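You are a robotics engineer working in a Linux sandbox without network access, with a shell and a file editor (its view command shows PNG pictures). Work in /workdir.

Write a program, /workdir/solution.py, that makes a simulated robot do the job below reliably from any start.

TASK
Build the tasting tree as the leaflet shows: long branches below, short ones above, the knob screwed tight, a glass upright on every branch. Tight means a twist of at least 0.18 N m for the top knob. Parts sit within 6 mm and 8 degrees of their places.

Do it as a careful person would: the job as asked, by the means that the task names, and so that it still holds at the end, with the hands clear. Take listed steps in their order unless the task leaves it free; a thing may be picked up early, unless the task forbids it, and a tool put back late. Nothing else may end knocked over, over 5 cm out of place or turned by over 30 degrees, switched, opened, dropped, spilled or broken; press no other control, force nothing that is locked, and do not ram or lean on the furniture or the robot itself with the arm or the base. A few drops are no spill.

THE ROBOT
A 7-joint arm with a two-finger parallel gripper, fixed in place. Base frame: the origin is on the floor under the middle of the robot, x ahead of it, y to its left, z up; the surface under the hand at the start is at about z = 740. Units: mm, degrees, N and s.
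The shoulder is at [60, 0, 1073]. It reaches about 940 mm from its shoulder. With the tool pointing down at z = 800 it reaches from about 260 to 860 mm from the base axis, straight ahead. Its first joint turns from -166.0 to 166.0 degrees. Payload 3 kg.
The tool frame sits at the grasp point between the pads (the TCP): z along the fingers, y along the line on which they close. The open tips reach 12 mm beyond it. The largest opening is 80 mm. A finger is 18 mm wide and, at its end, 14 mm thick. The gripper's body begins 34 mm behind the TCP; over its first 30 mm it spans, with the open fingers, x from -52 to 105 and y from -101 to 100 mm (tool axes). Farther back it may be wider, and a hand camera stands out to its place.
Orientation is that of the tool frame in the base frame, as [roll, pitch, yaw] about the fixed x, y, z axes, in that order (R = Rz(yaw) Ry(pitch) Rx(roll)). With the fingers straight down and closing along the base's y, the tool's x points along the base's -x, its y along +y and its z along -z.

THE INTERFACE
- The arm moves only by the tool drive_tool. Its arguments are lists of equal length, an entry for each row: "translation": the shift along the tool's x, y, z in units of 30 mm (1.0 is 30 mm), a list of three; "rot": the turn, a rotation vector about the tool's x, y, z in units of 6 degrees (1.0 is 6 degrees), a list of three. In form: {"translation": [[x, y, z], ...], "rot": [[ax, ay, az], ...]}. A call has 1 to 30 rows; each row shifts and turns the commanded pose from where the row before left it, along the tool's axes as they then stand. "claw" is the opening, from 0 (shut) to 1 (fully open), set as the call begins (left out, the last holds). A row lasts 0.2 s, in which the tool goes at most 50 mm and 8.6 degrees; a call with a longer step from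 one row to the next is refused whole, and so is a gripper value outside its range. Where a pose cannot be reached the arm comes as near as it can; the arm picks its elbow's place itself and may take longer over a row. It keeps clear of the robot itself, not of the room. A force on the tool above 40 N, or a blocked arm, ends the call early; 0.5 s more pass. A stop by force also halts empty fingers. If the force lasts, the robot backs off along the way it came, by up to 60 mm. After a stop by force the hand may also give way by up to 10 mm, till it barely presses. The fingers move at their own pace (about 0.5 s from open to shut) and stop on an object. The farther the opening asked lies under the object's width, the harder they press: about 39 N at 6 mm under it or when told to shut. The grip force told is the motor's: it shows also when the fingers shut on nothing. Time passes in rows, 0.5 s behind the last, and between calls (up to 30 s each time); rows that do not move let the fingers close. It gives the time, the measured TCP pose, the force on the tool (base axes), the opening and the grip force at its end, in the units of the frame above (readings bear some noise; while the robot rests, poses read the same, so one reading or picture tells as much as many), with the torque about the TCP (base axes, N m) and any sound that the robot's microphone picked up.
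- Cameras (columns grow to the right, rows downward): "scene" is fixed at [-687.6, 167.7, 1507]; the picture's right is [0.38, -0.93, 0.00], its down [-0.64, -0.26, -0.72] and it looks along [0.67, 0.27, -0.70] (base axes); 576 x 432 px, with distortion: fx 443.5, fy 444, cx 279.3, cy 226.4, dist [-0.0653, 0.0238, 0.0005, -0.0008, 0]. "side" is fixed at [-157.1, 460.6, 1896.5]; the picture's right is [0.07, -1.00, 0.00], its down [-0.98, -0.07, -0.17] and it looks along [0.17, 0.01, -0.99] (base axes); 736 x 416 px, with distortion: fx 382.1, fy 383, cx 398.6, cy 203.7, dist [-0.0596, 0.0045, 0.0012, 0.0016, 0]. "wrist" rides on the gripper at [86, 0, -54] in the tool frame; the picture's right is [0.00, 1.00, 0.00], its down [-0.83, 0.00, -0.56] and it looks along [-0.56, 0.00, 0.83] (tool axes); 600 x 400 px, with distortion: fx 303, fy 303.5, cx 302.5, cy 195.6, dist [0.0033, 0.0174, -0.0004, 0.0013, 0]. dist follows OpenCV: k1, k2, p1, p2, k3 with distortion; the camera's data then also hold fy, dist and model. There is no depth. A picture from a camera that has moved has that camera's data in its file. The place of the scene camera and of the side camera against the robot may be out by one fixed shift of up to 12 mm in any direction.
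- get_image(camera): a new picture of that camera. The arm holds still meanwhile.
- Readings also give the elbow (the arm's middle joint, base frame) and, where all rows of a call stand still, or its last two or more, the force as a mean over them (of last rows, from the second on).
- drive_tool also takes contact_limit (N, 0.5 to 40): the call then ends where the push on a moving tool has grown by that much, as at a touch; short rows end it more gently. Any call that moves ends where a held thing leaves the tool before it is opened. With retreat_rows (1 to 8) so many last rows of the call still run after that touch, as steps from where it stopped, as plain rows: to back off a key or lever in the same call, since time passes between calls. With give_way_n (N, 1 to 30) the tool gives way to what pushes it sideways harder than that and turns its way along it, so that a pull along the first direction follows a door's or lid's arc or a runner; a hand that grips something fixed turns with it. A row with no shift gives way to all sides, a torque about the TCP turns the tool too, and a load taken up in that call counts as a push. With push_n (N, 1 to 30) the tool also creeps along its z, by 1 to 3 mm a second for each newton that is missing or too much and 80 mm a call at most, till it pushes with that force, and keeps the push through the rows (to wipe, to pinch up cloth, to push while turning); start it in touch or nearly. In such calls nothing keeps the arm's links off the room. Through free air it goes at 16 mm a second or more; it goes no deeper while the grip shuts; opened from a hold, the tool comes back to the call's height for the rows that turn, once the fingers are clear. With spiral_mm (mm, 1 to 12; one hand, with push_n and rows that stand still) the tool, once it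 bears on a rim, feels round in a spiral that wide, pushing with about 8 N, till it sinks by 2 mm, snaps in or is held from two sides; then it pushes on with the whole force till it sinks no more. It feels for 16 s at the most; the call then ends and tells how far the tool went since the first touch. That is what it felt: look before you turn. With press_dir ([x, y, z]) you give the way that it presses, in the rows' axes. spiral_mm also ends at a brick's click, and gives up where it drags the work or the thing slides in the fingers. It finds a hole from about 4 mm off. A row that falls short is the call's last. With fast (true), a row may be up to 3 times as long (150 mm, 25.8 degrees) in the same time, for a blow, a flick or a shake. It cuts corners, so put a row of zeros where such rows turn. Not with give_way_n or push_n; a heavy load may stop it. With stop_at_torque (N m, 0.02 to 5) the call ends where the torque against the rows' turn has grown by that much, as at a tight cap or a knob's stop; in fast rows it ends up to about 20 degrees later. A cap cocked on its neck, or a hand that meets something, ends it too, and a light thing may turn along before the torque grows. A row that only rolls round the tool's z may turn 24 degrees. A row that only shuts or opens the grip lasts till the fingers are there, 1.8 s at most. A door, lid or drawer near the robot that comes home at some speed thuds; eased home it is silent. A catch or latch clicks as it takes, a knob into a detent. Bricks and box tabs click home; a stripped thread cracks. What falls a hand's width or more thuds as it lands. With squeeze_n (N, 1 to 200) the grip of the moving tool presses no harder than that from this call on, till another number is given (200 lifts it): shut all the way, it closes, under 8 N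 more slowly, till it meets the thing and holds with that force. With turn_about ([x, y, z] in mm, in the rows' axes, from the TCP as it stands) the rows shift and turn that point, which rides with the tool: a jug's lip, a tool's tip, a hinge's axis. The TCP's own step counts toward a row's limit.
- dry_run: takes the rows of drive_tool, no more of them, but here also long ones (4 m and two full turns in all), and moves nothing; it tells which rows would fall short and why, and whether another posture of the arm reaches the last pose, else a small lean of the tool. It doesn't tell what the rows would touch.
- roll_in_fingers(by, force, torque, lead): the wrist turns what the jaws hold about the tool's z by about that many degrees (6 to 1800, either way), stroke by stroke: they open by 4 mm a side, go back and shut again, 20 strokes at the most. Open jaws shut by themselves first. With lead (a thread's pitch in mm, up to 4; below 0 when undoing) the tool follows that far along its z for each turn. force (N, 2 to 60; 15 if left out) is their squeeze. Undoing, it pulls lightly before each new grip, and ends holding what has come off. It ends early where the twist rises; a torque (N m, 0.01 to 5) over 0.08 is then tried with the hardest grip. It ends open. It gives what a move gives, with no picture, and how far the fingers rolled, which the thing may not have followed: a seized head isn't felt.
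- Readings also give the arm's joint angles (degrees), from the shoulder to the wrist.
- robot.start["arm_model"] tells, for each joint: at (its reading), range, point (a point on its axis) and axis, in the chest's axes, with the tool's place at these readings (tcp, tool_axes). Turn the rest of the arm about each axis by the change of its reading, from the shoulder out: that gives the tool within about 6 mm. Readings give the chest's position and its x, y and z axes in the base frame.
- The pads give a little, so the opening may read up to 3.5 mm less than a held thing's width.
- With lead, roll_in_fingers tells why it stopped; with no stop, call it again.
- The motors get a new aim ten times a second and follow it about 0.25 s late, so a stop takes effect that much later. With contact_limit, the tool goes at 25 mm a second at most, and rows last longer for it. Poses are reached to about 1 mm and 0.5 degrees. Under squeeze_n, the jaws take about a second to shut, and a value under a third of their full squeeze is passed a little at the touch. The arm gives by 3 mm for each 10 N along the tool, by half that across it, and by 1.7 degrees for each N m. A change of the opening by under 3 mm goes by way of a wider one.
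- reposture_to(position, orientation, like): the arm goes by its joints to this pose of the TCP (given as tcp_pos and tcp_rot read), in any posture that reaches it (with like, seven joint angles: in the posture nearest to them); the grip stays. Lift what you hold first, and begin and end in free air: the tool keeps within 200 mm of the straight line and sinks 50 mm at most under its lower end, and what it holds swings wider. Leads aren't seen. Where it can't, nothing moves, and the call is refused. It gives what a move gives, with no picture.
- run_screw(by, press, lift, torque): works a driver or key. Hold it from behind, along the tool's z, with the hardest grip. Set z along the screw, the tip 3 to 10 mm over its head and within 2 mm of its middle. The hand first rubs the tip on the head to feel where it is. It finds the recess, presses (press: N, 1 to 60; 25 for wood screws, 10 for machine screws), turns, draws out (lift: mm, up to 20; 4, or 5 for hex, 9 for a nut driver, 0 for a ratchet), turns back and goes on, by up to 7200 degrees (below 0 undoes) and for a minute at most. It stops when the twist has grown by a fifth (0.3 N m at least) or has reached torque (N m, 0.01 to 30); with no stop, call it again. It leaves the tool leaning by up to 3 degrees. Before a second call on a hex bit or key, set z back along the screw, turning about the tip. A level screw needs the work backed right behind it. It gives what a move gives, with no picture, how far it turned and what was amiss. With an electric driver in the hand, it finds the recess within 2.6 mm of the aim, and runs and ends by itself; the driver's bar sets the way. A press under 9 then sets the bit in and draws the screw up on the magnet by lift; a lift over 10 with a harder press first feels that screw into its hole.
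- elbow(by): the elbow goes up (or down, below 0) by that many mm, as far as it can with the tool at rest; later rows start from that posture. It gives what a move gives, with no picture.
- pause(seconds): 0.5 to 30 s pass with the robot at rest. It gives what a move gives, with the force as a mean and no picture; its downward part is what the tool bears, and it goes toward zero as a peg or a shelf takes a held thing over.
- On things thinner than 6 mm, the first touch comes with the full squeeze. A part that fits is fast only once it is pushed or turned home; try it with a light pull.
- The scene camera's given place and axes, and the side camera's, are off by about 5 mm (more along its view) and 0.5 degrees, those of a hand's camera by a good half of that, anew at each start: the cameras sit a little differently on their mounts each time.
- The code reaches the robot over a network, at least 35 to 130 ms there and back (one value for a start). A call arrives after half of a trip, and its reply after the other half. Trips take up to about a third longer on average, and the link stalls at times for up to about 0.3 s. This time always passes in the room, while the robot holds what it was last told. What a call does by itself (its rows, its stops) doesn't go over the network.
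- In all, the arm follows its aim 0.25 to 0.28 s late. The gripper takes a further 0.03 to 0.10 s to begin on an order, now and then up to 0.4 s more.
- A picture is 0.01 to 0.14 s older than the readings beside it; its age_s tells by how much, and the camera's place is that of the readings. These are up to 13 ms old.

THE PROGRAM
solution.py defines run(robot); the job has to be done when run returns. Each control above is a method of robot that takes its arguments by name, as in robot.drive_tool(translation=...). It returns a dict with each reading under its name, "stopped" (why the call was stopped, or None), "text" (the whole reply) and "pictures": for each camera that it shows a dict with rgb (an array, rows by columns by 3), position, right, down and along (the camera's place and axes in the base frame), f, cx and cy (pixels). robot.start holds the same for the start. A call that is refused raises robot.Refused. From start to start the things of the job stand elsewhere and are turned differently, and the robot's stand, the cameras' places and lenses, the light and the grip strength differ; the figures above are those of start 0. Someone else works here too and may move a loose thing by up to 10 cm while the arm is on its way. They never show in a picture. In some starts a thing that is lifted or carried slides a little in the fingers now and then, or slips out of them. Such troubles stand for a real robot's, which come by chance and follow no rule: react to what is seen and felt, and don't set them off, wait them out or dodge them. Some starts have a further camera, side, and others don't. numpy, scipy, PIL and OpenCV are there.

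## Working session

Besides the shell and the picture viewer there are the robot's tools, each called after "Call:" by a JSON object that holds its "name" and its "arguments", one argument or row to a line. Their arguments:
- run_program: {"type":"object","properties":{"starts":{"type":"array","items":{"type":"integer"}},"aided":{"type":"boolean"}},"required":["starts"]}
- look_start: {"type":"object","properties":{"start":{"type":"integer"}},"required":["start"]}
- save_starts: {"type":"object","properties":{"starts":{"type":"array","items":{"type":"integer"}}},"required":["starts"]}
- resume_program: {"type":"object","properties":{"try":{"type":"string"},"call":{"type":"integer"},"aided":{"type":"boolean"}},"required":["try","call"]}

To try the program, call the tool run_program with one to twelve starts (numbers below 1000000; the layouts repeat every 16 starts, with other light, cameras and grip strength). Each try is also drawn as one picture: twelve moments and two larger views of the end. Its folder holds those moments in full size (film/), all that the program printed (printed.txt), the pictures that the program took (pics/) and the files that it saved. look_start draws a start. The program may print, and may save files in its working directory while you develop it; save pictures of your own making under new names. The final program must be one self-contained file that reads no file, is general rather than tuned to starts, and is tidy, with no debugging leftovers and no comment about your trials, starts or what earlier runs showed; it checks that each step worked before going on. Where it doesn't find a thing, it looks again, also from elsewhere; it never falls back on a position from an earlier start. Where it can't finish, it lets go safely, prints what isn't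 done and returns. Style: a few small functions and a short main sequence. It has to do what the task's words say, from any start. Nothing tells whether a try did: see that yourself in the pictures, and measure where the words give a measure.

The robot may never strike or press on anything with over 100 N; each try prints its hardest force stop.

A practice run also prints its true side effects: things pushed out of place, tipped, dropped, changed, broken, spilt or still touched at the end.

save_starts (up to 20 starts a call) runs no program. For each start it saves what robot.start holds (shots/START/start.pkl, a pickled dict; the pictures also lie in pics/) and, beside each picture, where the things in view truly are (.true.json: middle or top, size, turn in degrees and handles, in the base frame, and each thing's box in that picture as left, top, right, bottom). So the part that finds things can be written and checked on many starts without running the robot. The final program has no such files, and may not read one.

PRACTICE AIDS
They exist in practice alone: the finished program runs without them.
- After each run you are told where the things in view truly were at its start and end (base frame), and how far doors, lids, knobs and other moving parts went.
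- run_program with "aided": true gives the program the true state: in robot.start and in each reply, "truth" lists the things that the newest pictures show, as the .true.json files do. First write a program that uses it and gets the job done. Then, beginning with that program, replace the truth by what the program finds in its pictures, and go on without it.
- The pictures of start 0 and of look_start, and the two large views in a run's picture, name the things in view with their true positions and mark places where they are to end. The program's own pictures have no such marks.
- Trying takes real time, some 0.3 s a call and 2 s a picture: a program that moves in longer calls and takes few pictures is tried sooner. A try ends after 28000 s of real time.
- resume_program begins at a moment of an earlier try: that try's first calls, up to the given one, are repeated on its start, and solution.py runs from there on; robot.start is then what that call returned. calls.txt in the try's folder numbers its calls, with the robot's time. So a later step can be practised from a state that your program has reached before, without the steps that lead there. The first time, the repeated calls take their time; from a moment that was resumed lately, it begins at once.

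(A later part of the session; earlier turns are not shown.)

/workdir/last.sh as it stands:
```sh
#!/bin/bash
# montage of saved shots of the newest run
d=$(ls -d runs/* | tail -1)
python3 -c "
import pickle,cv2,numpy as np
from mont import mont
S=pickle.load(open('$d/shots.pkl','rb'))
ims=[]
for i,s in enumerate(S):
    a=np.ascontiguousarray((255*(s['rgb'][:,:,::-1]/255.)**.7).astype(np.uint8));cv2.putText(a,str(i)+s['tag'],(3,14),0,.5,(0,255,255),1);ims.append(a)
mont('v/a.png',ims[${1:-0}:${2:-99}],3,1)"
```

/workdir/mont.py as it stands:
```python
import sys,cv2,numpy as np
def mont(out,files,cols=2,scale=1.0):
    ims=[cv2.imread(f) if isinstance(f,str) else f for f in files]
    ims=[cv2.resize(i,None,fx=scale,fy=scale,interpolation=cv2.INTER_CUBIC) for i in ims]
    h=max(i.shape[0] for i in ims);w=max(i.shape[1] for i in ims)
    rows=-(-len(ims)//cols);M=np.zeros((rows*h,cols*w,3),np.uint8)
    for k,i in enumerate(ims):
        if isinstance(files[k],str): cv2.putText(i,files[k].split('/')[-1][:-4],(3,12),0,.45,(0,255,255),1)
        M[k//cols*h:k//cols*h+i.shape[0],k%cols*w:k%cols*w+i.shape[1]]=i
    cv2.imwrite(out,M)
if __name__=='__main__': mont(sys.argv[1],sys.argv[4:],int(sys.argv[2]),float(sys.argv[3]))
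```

Call:
{"name": "run_program", "arguments": {
  "starts": [0],
  "aided": true
}}

```text
start 0: the program ran to its end; ended at 49 s after 40 calls; force stops 1, the hardest at 40 N; side effects: none; picture: runs/006_start0/film.png
truly, at the start (base frame, mm): tree foot middle [26.0, 573.0, 827.0], turned -9.0 degrees; trunk sleeve middle [222.0, 544.0, 775.0], turned -141.0 degrees; upper hub middle [28.0, 370.0, 752.0], turned 48.0 degrees; long branch middle [-280.0, 357.0, 755.0], turned 168.0 degrees; tasting glass middle [429.0, 474.0, 774.0], turned 180.0 degrees; long branch middle [-292.0, 569.0, 755.0], turned -83.0 degrees; tasting glass middle [556.0, 566.0, 774.0], turned 154.0 degrees; long branch middle [-275.0, 724.0, 755.0], turned -81.0 degrees; tasting glass middle [345.0, 373.0, 774.0], turned -39.0 degrees; long branch middle [-403.0, 580.0, 755.0], turned -53.0 degrees; tasting glass middle [220.0, 620.0, 774.0], turned 71.0 degrees; short branch middle [-164.0, 416.0, 755.0], turned 65.0 degrees; tasting glass middle [247.0, 411.0, 774.0], turned 111.0 degrees; short branch middle [-60.0, 400.0, 755.0], turned 95.0 degrees; tasting glass middle [155.0, 401.0, 774.0], turned -8.0 degrees; short branch middle [-133.0, 529.0, 755.0], turned -163.0 degrees
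truly, at the end (base frame, mm): tree foot middle [26.0, 573.0, 827.0], turned -9.0 degrees; trunk sleeve middle [222.0, 544.0, 775.0], turned -141.0 degrees; upper hub middle [28.0, 370.0, 752.0], turned 48.0 degrees; long branch middle [-280.0, 357.0, 755.0], turned 168.0 degrees; tasting glass middle [429.0, 474.0, 774.0], turned 180.0 degrees; long branch middle [-305.0, 486.0, 755.0], turned -80.0 degrees; tasting glass middle [556.0, 566.0, 774.0], turned 154.0 degrees; long branch middle [-275.0, 724.0, 755.0], turned -81.0 degrees; tasting glass middle [345.0, 373.0, 774.0], turned -39.0 degrees; long branch middle [-403.0, 580.0, 755.0], turned -53.0 degrees; tasting glass middle [220.0, 620.0, 774.0], turned 71.0 degrees; short branch middle [-164.0, 416.0, 755.0], turned 65.0 degrees; tasting glass middle [247.0, 411.0, 774.0], turned 111.0 degrees; short branch middle [-60.0, 400.0, 755.0], turned 95.0 degrees; tasting glass middle [155.0, 401.0, 774.0], turned -8.0 degrees; short branch middle [-133.0, 529.0, 755.0], turned -163.0 degrees

elbow: [22.0, 230.4, 1302.9]
joints allow a turn about the tool's z of: [30.0, -360.0]
chest position: [-0.0, -0.1, 1073.0]
chest axes: [[1.0, 0.0, 0.0], [0.0, 1.0, 0.0], [0.0, 0.0, 1.0]]
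go [-41.95 583.32 811.9 ] err [ -1.95   1.18 -42.4 ] [-0.15 -0.28  0.2 ] F [-0.2, -0.4, 0.2] [-0.01, -0.03, 0.02] w 0.0 0.3 stopped in row 4: the force on the tool passed its limit at 40 N (the readings are from after the stop); the commanded pose is now the measured one 42.3 {'mean force': [0.11, -0.71, 3.22], 'the tool went since the first touch': [-2.3, 0.9, -0.3], 'stops so far': '1, the hardest at 40 N', 'stopped in row 4': 'the force on the tool passed its limit at 40 N (the readings are from after the stop); the commanded pose is now the measured one'}
clock: 42.3
tcp_pos: [-43.9, 584.5, 769.5]
tcp_rot: [-180.0, 0.2, 170.6]
wrist_force: [-0.2, -0.4, 0.2]
mean force: [0.11, -0.71, 3.22]
torque: [-0.01, -0.03, 0.02]
gripper_width: 0.0
gripper_force: 0.3
joint angles: [98.4, 36.5, 1.6, 115.8, -2.5, 27.8, 111.3]
elbow: [21.9, 248.1, 1277.5]
joints allow a turn about the tool's z of: [40.0, -360.0]
the tool went since the first touch: [-2.3, 0.9, -0.3]
chest position: [-0.0, -0.1, 1073.0]
chest axes: [[1.0, 0.0, 0.0], [0.0, 1.0, 0.0], [0.0, 0.0, 1.0]]
stops so far: 1, the hardest at 40 N
stopped in row 4: the force on the tool passed its limit at 40 N (the readings are from after the stop); the commanded pose is now the measured one
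depth [ 1.95 -1.18 65.4 ]
go [-43.9 584.5 772.5] err [ 1.   0.  -0.6] [ 0.1  -0.02 -0.1 ] F [0.8, -0.4, 0.4] [-0.03, 0.05, 0.03] w 0.0 0.0 None 43.2 {'stops so far': '1, the hardest at 40 N'}
go [-43.9 584.5 772.5] err [ 0.5  0.  -0.2] [ 0.1  -0.02  0.  ] F [0.1, -0.1, -0.5] [0.0, 0.01, -0.01] w 23.7 0.0 None 44.9 {'mean force': [0.06, 0.13, -0.07], 'stops so far': '1, the hardest at 40 N'}
go [-43.65 584.5  802.4 ] err [-0.05 -0.1   0.3 ] [-0.03  0.11 -0.  ] F [0.7, -0.5, -0.8] [-0.01, -0.01, -0.01] w 23.7 0.0 None 45.7 {'stops so far': '1, the hardest at 40 N'}
go [-43.67 584.45 960.  ] err [-0.43 -1.35  0.6 ] [ 0.07 -0.06  0.  ] F [0.0, -0.2, -0.7] [-0.01, -0.02, 0.0] w 23.7 0.0 None 47.2 {'stops so far': '1, the hardest at 40 N'}
go [-16.13 622.56 945.21] err [-18.17 -24.36   9.29] [ 0.03 -0.1  57.06] F [-1.2, 0.3, 0.6] [0.0, 0.02, -0.02] w 23.7 0.1 None 49.1 {'out of reach, approached as far as the arm can': "row 5 (row 5: the arm would meet the robot's body; short by 3.0 mm and 5.0 degrees)", 'stops so far': '1, the hardest at 40 N'}
```

```bash
cd /workdir; ./last.sh 2; grep -v '^chest\|^elbow\|^joint' runs/006*/printed.txt | head -42
```

```text
go [   0.  500. 1000.] err [0.  2.7 0.2] [ 0.1 -0.2  0.3] F [-0.6, 0.6, 0.8] [-0.01, 0.0, -0.01] w 80.2 0.1 None 3.1 {}
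go [ 26. 600. 955.] err [ 0.  -0.1 -1.3] [-0.2 -0.   0.1] F [-0.5, -0.5, 0.0] [0.0, -0.03, 0.03] w 80.2 0.0 None 4.3 {}
go [ 40. 540. 955.] err [ 0.2 -0.7 -2. ] [0.1 0.2 0. ] F [0.7, 0.2, 0.1] [0.03, -0.01, -0.06] w 80.2 0.1 None 5.3 {}
{'name': 'tree foot', 'centre': [26.0, 573.0, 827.0], 'size': [150.0, 150.0, 174.0], 'yaw': -9.0, 'tilt': 0, 'foot_top_z': [740.0, 914.0]}
go [ 26.   554.05 950.65] err [-0.4  -1.15  0.75] [-0.   -0.1  -0.38] F [1.0, 0.7, 0.2] [0.01, -0.02, 0.03] w 80.2 0.0 None 6.8 {'mean force': [-0.02, 0.07, -0.03]}
go [ 44.66 569.71 950.65] err [-0.16 -0.51  0.95] [-0.03 -0.2   0.1 ] F [0.1, -0.1, -0.3] [0.01, 0.03, 0.03] w 80.2 0.1 None 10.2 {'mean force': [0.25, 0.02, 0.27]}
fx=26.08(0.02) fy=571.67(0.02) fa=-9.46(0.15)
f1:n338 med0.32 sh[-0.03 -0.04] | f2:n337 med0.34 sh[-0.03  0.02] | 
go [  44.58  569.45 1000.  ] err [ 0.12 -0.85  0.8 ] [-0.02 -0.1  -0.05] F [0.7, 0.3, 0.2] [0.01, 0.02, -0.01] w 80.2 0.0 None 12.0 {}
go [-292.02  572.45 1000.  ] err [2.02 3.65 0.9 ] [-0.01  0.1  -0.54] F [0.4, 0.0, 0.0] [-0.03, 0.05, 0.0] w 32.1 0.2 None 14.6 {}
go [-292.02  572.45  805.  ] err [-2.98 -1.15 -0.5 ] [-0.01  0.1   0.46] F [-0.1, 0.2, 1.4] [-0.03, -0.02, -0.03] w 32.1 0.3 None 16.3 {}
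go [-292.02  572.45  765.  ] err [0.72 0.95 2.4 ] [-0.11  0.09 -0.14] F [0.2, -0.1, 0.4] [0.0, -0.06, -0.02] w 32.1 0.1 None 17.2 {}
go [-292.02  572.45  765.  ] err [ 1.52 -0.45  0.5 ] [-0.11  0.09 -0.14] F [-0.2, -0.5, -0.7] [0.02, 0.03, 0.0] w 32.1 0.1 None 18.0 {}
go [-292.02  572.45  765.  ] err [ 0.22 -0.85  0.3 ] [ 0.05 -0.4   0.36] F [0.2, 0.8, 0.0] [0.01, -0.02, 0.01] w 32.1 0.2 None 18.8 {}
go [-292.02  572.45  765.  ] err [-0.28 -1.05  0.5 ] [-0.11  0.09 -0.14] F [0.1, -0.4, 0.6] [0.0, 0.0, 0.05] w 32.1 0.0 None 19.7 {}
go [-292.16  571.93  765.25] err [-0.04 -0.53  0.15] [-0.06  0.04 -0.07] F [0.7, 0.2, -0.5] [0.0, -0.04, -0.01] w 0.0 30.2 None 21.3 {'mean force': [-0.08, 0.05, 0.1]}
(array([-48.07,  -0.23,  25.32]), array([[ 1., -0.,  0.],
       [-0., -1.,  0.],
       [ 0., -0., -1.]]))
go [-292.16  571.93  980.  ] err [-0.94  0.07  0.6 ] [-0.06  0.04 -0.07] F [-0.5, 0.5, -0.4] [0.0, 0.0, 0.01] w 0.0 30.1 None 23.0 {}
go [-41.95 583.32 980.  ] err [ 0.15 -1.82 -2.  ] [0.33 0.15 0.1 ] F [0.2, 0.1, 0.3] [0.02, -0.02, 0.0] w 0.0 30.7 None 26.6 {}
go [-41.95 583.32 849.9 ] err [ 0.95 -1.22 -2.3 ] [ 0.08 -0.12  0.2 ] F [-0.2, -0.6, 0.8] [0.01, -0.01, 0.02] w 0.0 30.4 None 27.9 {}
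go [-41.95 583.32 836.9 ] err [ 0.85 -0.82 -1.1 ] [-0.02 -0.1   0.3 ] F [-0.3, -0.7, -0.9] [0.01, -0.01, 0.01] w 0.0 30.6 None 29.0 {}
go [-41.95 583.32 836.9 ] err [ 0.45 -0.12 -0.2 ] [-0.02 -0.1  -0.2 ] F [0.6, 0.4, 0.8] [-0.02, 0.0, -0.02] w 0.0 30.0 None 29.8 {}
go [-41.95 583.32 836.9 ] err [ 0.45 -0.12 -0.3 ] [-0.02 -0.1  -0.2 ] F [-0.3, -0.5, -0.8] [0.01, 0.03, -0.01] w 0.0 30.8 None 30.6 {}
go [-41.95 583.32 811.9 ] err [0.05 0.68 1.7 ] [-0.02 -0.1  -0.2 ] F [0.2, -0.4, 0.3] [-0.02, -0.04, 0.01] w 0.0 30.4 None 33.9 {}
clock: 33.9
tcp_pos: [-41.9, 584.0, 813.6]
tcp_rot: [179.9, 0.0, 170.2]
wrist_force: [0.2, -0.4, 0.3]
torque: [-0.02, -0.04, 0.01]
gripper_width: 0.0
gripper_force: 30.4
go [-41.95 583.32 811.9 ] err [ -1.95   1.18 -42.4 ] [-0.15 -0.28  0.2 ] F [-0.2, -0.4, 0.2] [-0.01, -0.03, 0.02] w 0.0 0.3 stopped in row 4: the force on the tool passed its limit at 40 N (the readings are from after the stop); the commanded pose is now the measured one 42.3 {'mean force': [0.11, -0.71, 3.22], 'the tool went since the first touch': [-2.3, 0.9, -0.3], 'stops so far': '1, the hardest at 40 N', 'stopped in row 4': 'the force on the tool passed its limit at 40 N (the readings are from after the stop); the commanded pose is now the measured one'}
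clock: 42.3
tcp_pos: [-43.9, 584.5, 769.5]
tcp_rot: [-180.0, 0.2, 170.6]
wrist_force: [-0.2, -0.4, 0.2]
mean force: [0.11, -0.71, 3.22]
torque: [-0.01, -0.03, 0.02]
gripper_width: 0.0
gripper_force: 0.3
```

View /workdir/v/a.png

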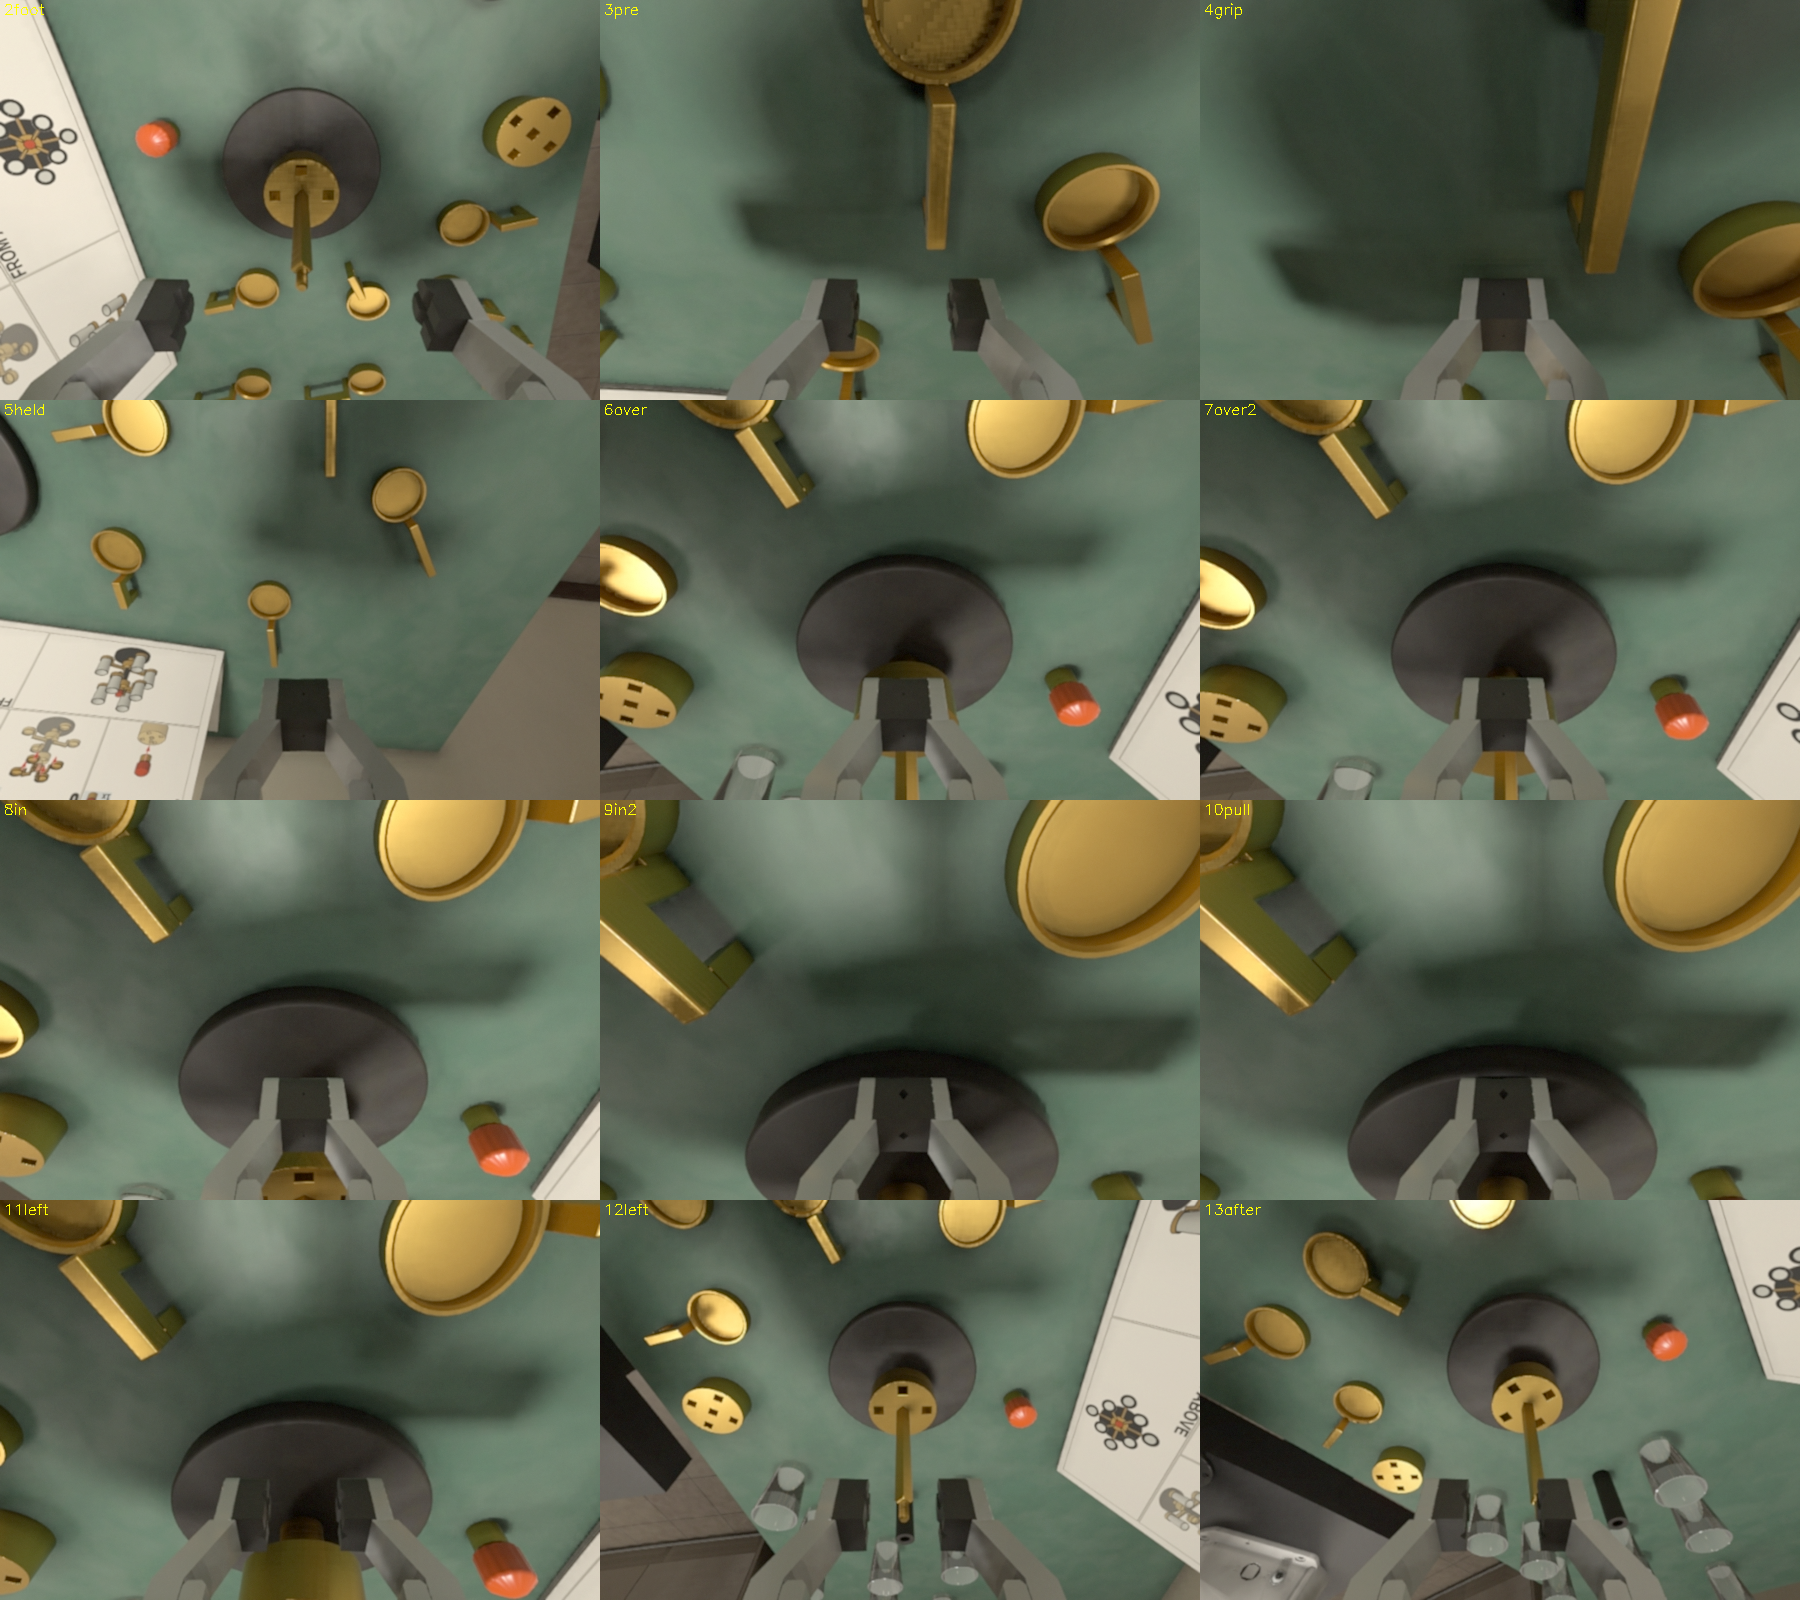

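```bash
cd /workdir; cat > m3.py <<'E'
from m1 import *
from mont import mont
S=pickle.load(open('runs/006_start0/shots.pkl','rb'))
def cr(i,x,y,w=160,h=130,g=0.5):
    a=S[i]['rgb'][max(0,y-h//2):y+h//2,max(0,x-w//2):x+w//2,::-1]
    return (255*(a/255.)**g).astype(np.uint8)
mont('v/a.png',[cr(9,100,160),cr(11,140,110),cr(4,400,220),cr(8,500,340),cr(9,305,320),cr(12,420,205)],3,4)
E
python3 m3.py
```

```text
(no output)
```

View /workdir/v/a.png

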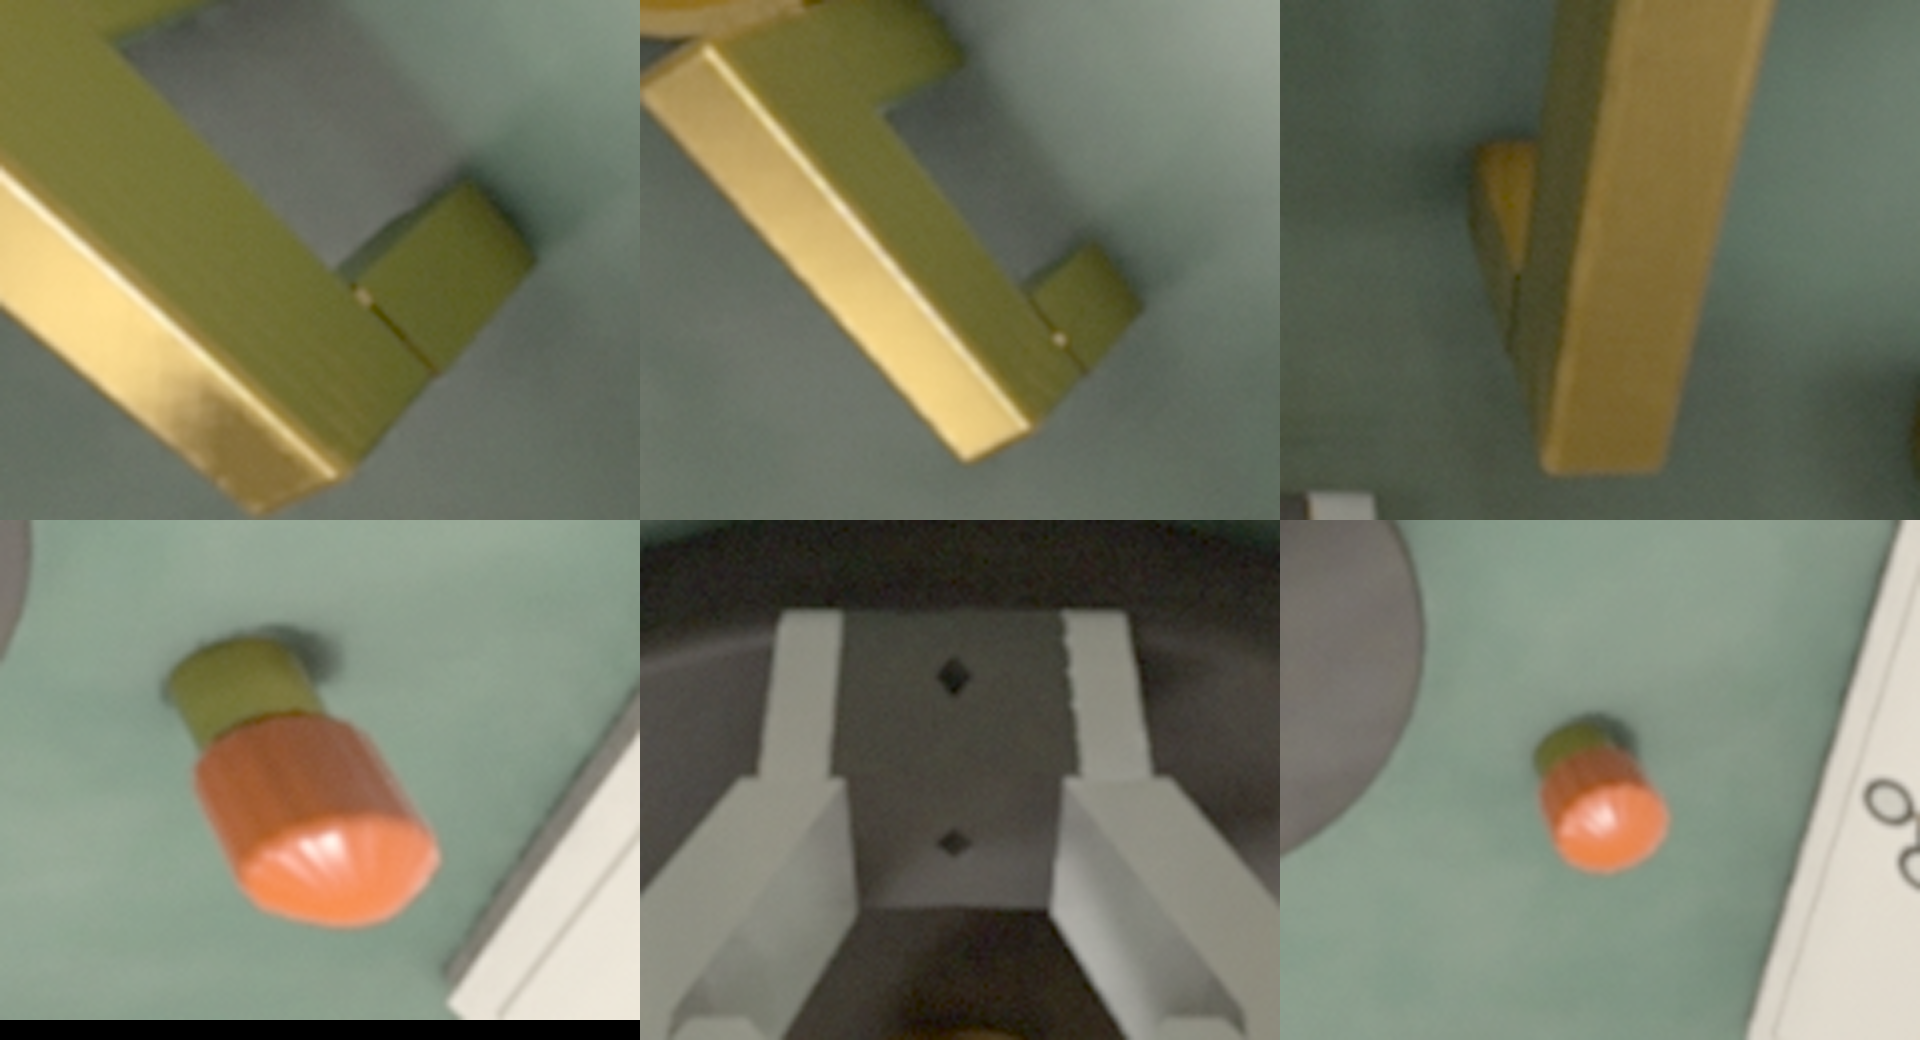

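```bash
mkdir -p /workdir/src; cd /workdir; cat > src/a_geometry.py <<'E'
"""Builds the tasting tree in the leaflet's order, guided by the wrist camera.

Lengths are in mm, angles in degrees, and poses are 4 x 4 matrices in the base frame.
"""
import itertools

import cv2
import numpy as np
from scipy.spatial.transform import Rotation

TABLE_Z = 740.0
SHOULDER = np.array([60.0, 0.0])
CAMERA_AT = np.array([86.0, 0.0, -54.0])
CAMERA_LOOKS = np.array([-0.56, 0.0, 0.83])


class Trouble(Exception):
    """A step did not work out."""


# ---------------------------------------------------------------- poses

def shift(x=0.0, y=0.0, z=0.0, rx=0.0, ry=0.0, rz=0.0):
    """The pose of a shift and a rotation vector."""
    pose = np.eye(4)
    pose[:3, :3] = cv2.Rodrigues(np.radians([float(rx), ry, rz]))[0]
    pose[:3, 3] = x, y, z
    return pose


def inverse(pose):
    return np.linalg.inv(pose)


def apply(pose, points):
    return np.asarray(points, float) @ pose[:3, :3].T + pose[:3, 3]


def turn_of(pose):
    return Rotation.from_matrix(pose[:3, :3]).as_rotvec(degrees=True)


def bearing(vector):
    return np.degrees(np.arctan2(vector[1], vector[0]))


def wrap(angle, low=-180.0, period=360.0):
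    return (angle - low) % period + low


def tilt_of(pose):
    return np.degrees(np.arccos(np.clip(pose[2, 2], -1, 1)))


def distance(a, b):
    return np.linalg.norm(a[:3, 3] - b[:3, 3])


def raised(pose, by):
    return shift(z=by) @ pose


def hand_at(point, heading, lean=0.0):
    """Fingers down, the camera facing along `heading`; `lean` tips the hand to the camera's side."""
    return shift(*point, rz=heading) @ shift(ry=180.0 - lean)


def looking_at(point, heading, lean, away):
    """The hand's pose that puts a point in the middle of the wrist camera's picture."""
    return hand_at(point, heading, lean) @ shift(*-(CAMERA_AT + away * CAMERA_LOOKS))


# ---------------------------------------------------------------- shapes

def line(a, b, step, least=3):
    """Points between two ends, with their direction."""
    length = np.linalg.norm(b - a)
    count = max(least, int(length / step))
    along = (np.arange(count) + 0.7) / (count + 0.4)
    return np.hstack([a + np.outer(along, b - a), np.tile((b - a) / length, (count, 1))])


def circle(x, radius, z):
    """Points round a level circle, with their direction."""
    a = np.linspace(0, 2 * np.pi, int(np.clip(2.4 * radius, 16, 96)), endpoint=False)
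    return np.c_[x + radius * np.cos(a), radius * np.sin(a), z + 0 * a, -np.sin(a), np.cos(a), 0 * a]


def square(half, frame):
    corners = apply(frame, [[half, half, 0], [-half, half, 0], [-half, -half, 0], [half, -half, 0]])
    return np.vstack([line(corners[i - 1], corners[i], 2.0) for i in range(4)])


class Box:
    def __init__(self, xs, ys, zs, yaw=0.0):
        low, high = np.sort(np.array([xs, ys, zs], float), axis=1).T
        self.half = (high - low) / 2
        self.frame = shift(rz=yaw) @ shift(*(high + low) / 2)
        self.into = inverse(self.frame)
        self.corners = apply(self.frame, np.array(list(itertools.product((-1, 1), repeat=3))) * self.half)

    def edges(self):
        return np.vstack([line(self.corners[i], self.corners[i | bit], 3.0)
                          for i in range(8) for bit in (1, 2, 4) if not i & bit])

    def contour(self, eye):
        return np.empty((0, 6))

    def cloud(self):
        return np.vstack([self.corners, self.edges()[::2, :3]])

    def crossing(self, points, eye, slack):
        """Where the rays from the points to the eye enter and leave."""
        start = apply(self.into, points)
        ray = apply(self.into, eye) - start + 1e-9
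        a, b = (-self.half - slack - start) / ray, (self.half + slack - start) / ray
        return np.minimum(a, b).max(1), np.maximum(a, b).min(1)

    def gap(self, points):
        outside = np.abs(apply(self.into, points)) - self.half
        return np.linalg.norm(np.maximum(outside, 0), axis=1) + np.minimum(outside.max(1), 0)


class Round:
    """An upright cylinder or cone about a point of the x axis."""

    def __init__(self, radius, z0, z1, top=None, x=0.0):
        self.x, self.r0, self.r1, self.z0, self.z1 = x, radius, top or radius, z0, z1

    def edges(self):
        return np.vstack([circle(self.x, self.r0, self.z0), circle(self.x, self.r1, self.z1)])

    def contour(self, eye):
        to_eye = eye[:2] - [self.x, 0]
        radius = self.r0 + (self.r1 - self.r0) * (eye[2] - self.z0) / (self.z1 - self.z0)
        if radius >= np.linalg.norm(to_eye):
            return np.empty((0, 6))
        spread = np.degrees(np.arccos(radius / np.linalg.norm(to_eye)))
        sides = [shift(self.x, rz=bearing(to_eye) + side * spread) for side in (-1, 1)]
        return np.vstack([line(*apply(side, [[self.r0, 0, self.z0], [self.r1, 0, self.z1]]), 3.0)
                          for side in sides])

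    def cloud(self):
        levels = np.linspace(0, 1, int((self.z1 - self.z0) / 12) + 2)
        wall = [circle(self.x, self.r0 + t * (self.r1 - self.r0), self.z0 + t * (self.z1 - self.z0))
                for t in levels]
        lid = [circle(self.x, r, self.z1) for r in np.arange(self.r1 - 14, 0, -14)]
        return np.vstack(wall + lid)[::2, :3]

    def crossing(self, points, eye, slack):
        start, ray = points - [self.x, 0, 0], eye - points + 1e-9
        radius = np.clip(self.r0 + (self.r1 - self.r0) * (points[:, 2] - self.z0) / (self.z1 - self.z0),
                         self.r0, self.r1) if slack < 0 else self.r1
        a, b = (ray[:, :2] ** 2).sum(1), (start[:, :2] * ray[:, :2]).sum(1)
        root = np.sqrt(np.maximum(b * b - a * ((start[:, :2] ** 2).sum(1) - (radius + slack) ** 2), 0))
        low, high = (self.z0 - slack - start[:, 2]) / ray[:, 2], (self.z1 + slack - start[:, 2]) / ray[:, 2]
        return (np.maximum((-b - root) / a, np.minimum(low, high)),
                np.minimum((root - b) / a, np.maximum(low, high)))

    def gap(self, points):
        radial = np.hypot(points[:, 0] - self.x, points[:, 1]) - self.r1
        axial = np.maximum(self.z0 - points[:, 2], points[:, 2] - self.z1)
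        return np.hypot(np.maximum(radial, 0), np.maximum(axial, 0)) + np.minimum(np.maximum(radial, axial), 0)


class Shape:
    """Solids, and marks: the further edges that show on them."""

    def __init__(self, solids, marks=()):
        self.solids = solids
        self.edges = np.vstack([solid.edges() for solid in solids] + list(marks))
        self.cloud = np.vstack([solid.cloud() for solid in solids])

    def hides(self, points, eye, slack):
        hidden = np.zeros(len(points), bool)
        for solid in self.solids:
            enter, leave = solid.crossing(points, eye, slack)
            hidden |= (leave > np.maximum(enter, 0) + 1e-6) & (enter < 1)
        return hidden

    def outline(self, eye):
        """The edges in sight from a point of the shape's own frame."""
        edges = np.vstack([self.edges] + [solid.contour(eye) for solid in self.solids])
        return edges[~self.hides(edges[:, :3], eye, -0.25)]

    def gap(self, points):
        return np.min([solid.gap(points) for solid in self.solids], axis=0)


SOCKET_RADIUS = 21.0
LOWER_HUB_TOP, UPPER_HUB_TOP, STUD_TOP = 69.0, 163.0, 174.0
DISH_AT = {"long branch": 84.0, "short branch": 55.0}


def sockets(z):
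    return [square(4.1, shift(rz=90 * k) @ shift(SOCKET_RADIUS, 0, z)) for k in range(4)]


def branch(dish):
    """The origin is under the peg, and x points to the dish."""
    end, wide = dish - 24.9, (-3.7, 3.7)
    return Shape([Round(24.7, 0, 12.3, x=dish), Box((-3.7, end), wide, (19, 30)),
                  Box(wide, wide, (0, 19)), Box((end - 7.6, end), wide, (0, 19))])


SHAPES = {
    "foot": Shape([Round(74.8, 0, 14.2), Round(29.6, 45, LOWER_HUB_TOP), Round(2.7, UPPER_HUB_TOP, STUD_TOP),
                   Box((-3.65, 3.65), (-3.65, 3.65), (LOWER_HUB_TOP, UPPER_HUB_TOP), yaw=45)],
                  sockets(LOWER_HUB_TOP)),
    "long branch": branch(DISH_AT["long branch"]),
    "short branch": branch(DISH_AT["short branch"]),
    "sleeve": Shape([Round(11.9, 0, 70)], [circle(0, 7.0, 70)]),
    "hub": Shape([Round(29.6, 0, 24)], sockets(24) + [square(4.1, shift(z=24))]),
    "knob": Shape([Round(9.9, 0, 15), Round(14.0, 15, 34)]),
    "glass": Shape([Round(19.2, 0, 68.2, top=26.1)]),
}


def fingers(opening):
    half = opening / 2
    return [Box(xs, (side * (half + inner), side * (half + outer)), zs) for side in (-1, 1)
            for xs, inner, outer, zs in (((-9, 9), 0, 15, (-8, 12)), ((-10.5, 10.5), 3, 27, (-34, -8)))]


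E
cat > src/c_arm.py <<'E'
# ---------------------------------------------------------------- the arm

def rows_between(poses):
    steps = [inverse(a) @ b for a, b in zip(poses, poses[1:])]
    return {"translation": [(step[:3, 3] / 30).tolist() for step in steps],
            "rot": [(turn_of(step) / 6).tolist() for step in steps]}


def heading_of(hand):
    return bearing(hand[:3, 1]) - 90


def wrist_turn(hand):
    """The hand's heading against the direction from the shoulder."""
    return heading_of(hand) - bearing(hand[:2, 3] - SHOULDER)


def glide(start, end, spin, step, turn_step=8.0, ease=True):
    """Poses along a straight line, turning about the vertical by about `spin`."""
    spin += wrap(heading_of(end) - heading_of(start) - spin)
    tip = turn_of(inverse(start) @ shift(rz=-spin) @ end)
    count = int(np.ceil(max(distance(start, end) / step, (abs(spin) + np.linalg.norm(tip)) / turn_step, 1)))
    pace = np.ones(count)
    if ease and count > 1:
        pace = np.r_[0.3, 0.7, pace[1:], 0.7, 0.3]
    poses = []
    for t in np.cumsum(pace) / pace.sum():
        pose = shift(rz=spin * t) @ start @ shift(0, 0, 0, *tip * t)
        pose[:3, 3] = (1 - t) * start[:3, 3] + t * end[:3, 3]
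        poses.append(pose)
    return poses


class Arm:
    """Moves the hand to poses, keeping an estimate of the pose that the motors aim at."""

    def __init__(self, robot):
        self.robot = robot
        self.reply = robot.start
        self.aim = self.pose

    @property
    def pose(self):
        pose = shift(*self.reply["tcp_pos"])
        pose[:3, :3] = Rotation.from_euler("xyz", self.reply["tcp_rot"], degrees=True).as_matrix()
        return pose

    @property
    def opening(self):
        return self.reply["gripper_width"]

    def note(self, reply, trust=1.0):
        """Takes in a reply; `trust` is how far the aim's estimate follows the measured pose."""
        self.reply = reply
        error = inverse(self.aim) @ self.pose
        if reply["stopped"] or np.linalg.norm(error[:3, 3]) > 5:
            trust = 1.0
        self.aim = self.aim @ shift(*trust * error[:3, 3], *trust * turn_of(error))

    def follow(self, poses, trust=0.6, **options):
        """Runs through the poses; tells whether that went without a stop."""
        for first in range(0, len(poses), 30):
            part = poses[first:first + 30]
            reply = self.robot.drive_tool(**rows_between([self.aim] + part), **options)
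            self.aim = part[-1]
            self.note(reply, trust)
            if reply["stopped"]:
                return False
        return True

    def move(self, goal, step=40.0, **options):
        return self.follow(glide(self.aim, goal, 0, step, ease=step > 10), **options)

    def rest(self, rows=3, trust=0.0, **options):
        return self.follow([self.aim] * rows, trust, **options)

    def spins_to(self, goal):
        """The turns about the vertical that lead to a pose, the easiest on the wrist first."""
        now = wrap(wrist_turn(self.aim), 15 - self.reply["joint angles"][6] - 180)
        swing = wrap(bearing(goal[:2, 3] - SHOULDER) - bearing(self.aim[:2, 3] - SHOULDER))
        best = wrap(wrist_turn(goal), -105)
        ends = [end for end in (best, best - 360, best + 360) if -135 < end < 290]
        return [end - now + swing for end in ends]
E
cat > devlog.py <<'E'
"""Development only: records every call of a run so that it can be replayed offline."""
import pickle,time
class Rec:
    def __init__(s,robot):
        s._r=robot;s.start=robot.start;s.Refused=robot.Refused;s._f=open('log.pkl','wb');pickle.dump(('start',{},robot.start),s._f);s.n=0
    def __getattr__(s,name):
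        def call(**kw):
            try: r=getattr(s._r,name)(**kw)
            except s.Refused as e:
                pickle.dump((name,kw,e.args),s._f);s._f.flush();raise
            s.n+=1;pickle.dump((name,kw,r),s._f);s._f.flush();return r
        return call
def load(d):
    out=[]
    with open(d+'/log.pkl','rb') as f:
        while True:
            try: out.append(pickle.load(f))
            except EOFError: return out
class End(BaseException): pass
class Replay:
    class Refused(Exception): pass
    def __init__(s,d):
        s.log=load(d);s.start=s.log[0][2];s.n=0
    def __getattr__(s,name):
        def call(**kw):
            s.n+=1
            if s.n>=len(s.log): raise End('log over')
            n,k,r=s.log[s.n]
            if n!=name: raise End(f'diverged at {s.n}: {name} instead of {n}')
            if isinstance(r,tuple): raise s.Refused(*r)
            return r
        return call
E
cat src/a_geometry.py src/c_arm.py > solution.py; cat >> solution.py <<'E'
import sys; sys.path.insert(0,'/workdir')
import devlog, geo
def run(robot):
    robot=devlog.Rec(robot);arm=Arm(robot)
    c=robot.start['pictures']['scene'];l=np.log(cv2.blur(c['rgb'],(3,3))+8.)
    v,u=np.nonzero((l[...,0]-l[...,1]<-.15)[::4,::4]);P=geo.onz(c,np.c_[u,v]*4,740)[:,:2]-SHOULDER
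    r=np.linalg.norm(P,axis=1);az=np.percentile(bearing(P[(r>350)&(r<800)].T),[2,98]);mid=az.mean()
    F=np.array([t['centre'] for t in robot.start['truth'] if t['name']=='tree foot'][0]) if any(t['name']=='tree foot' for t in robot.start['truth']) else None
    def go(g):
        arm.follow(glide(arm.aim,g,arm.spins_to(g)[0],45));print(np.round(distance(arm.pose,g),1),end=' ')
        return robot.get_image(camera='wrist')
    for a in np.linspace(az[0]+15,min(az[1]-15,125),4):
        r=go(hand_at([*(SHOULDER+495*np.array([np.cos(np.radians(a)),np.sin(np.radians(a))])),1185],a,-17))
        for t in r['truth']:
            if t['name']=='tree foot': F=np.array(t['centre'])
    fa=bearing(F[:2]-SHOULDER)
    for h,lean,d in((170,0,250),(90,-25,250),(0,0,250),(-80,-25,250)): r=go(looking_at([*F[:2],809],fa+h,lean,d))
    print(az.round(),round(fa))
E
```

```text
(no output)
```

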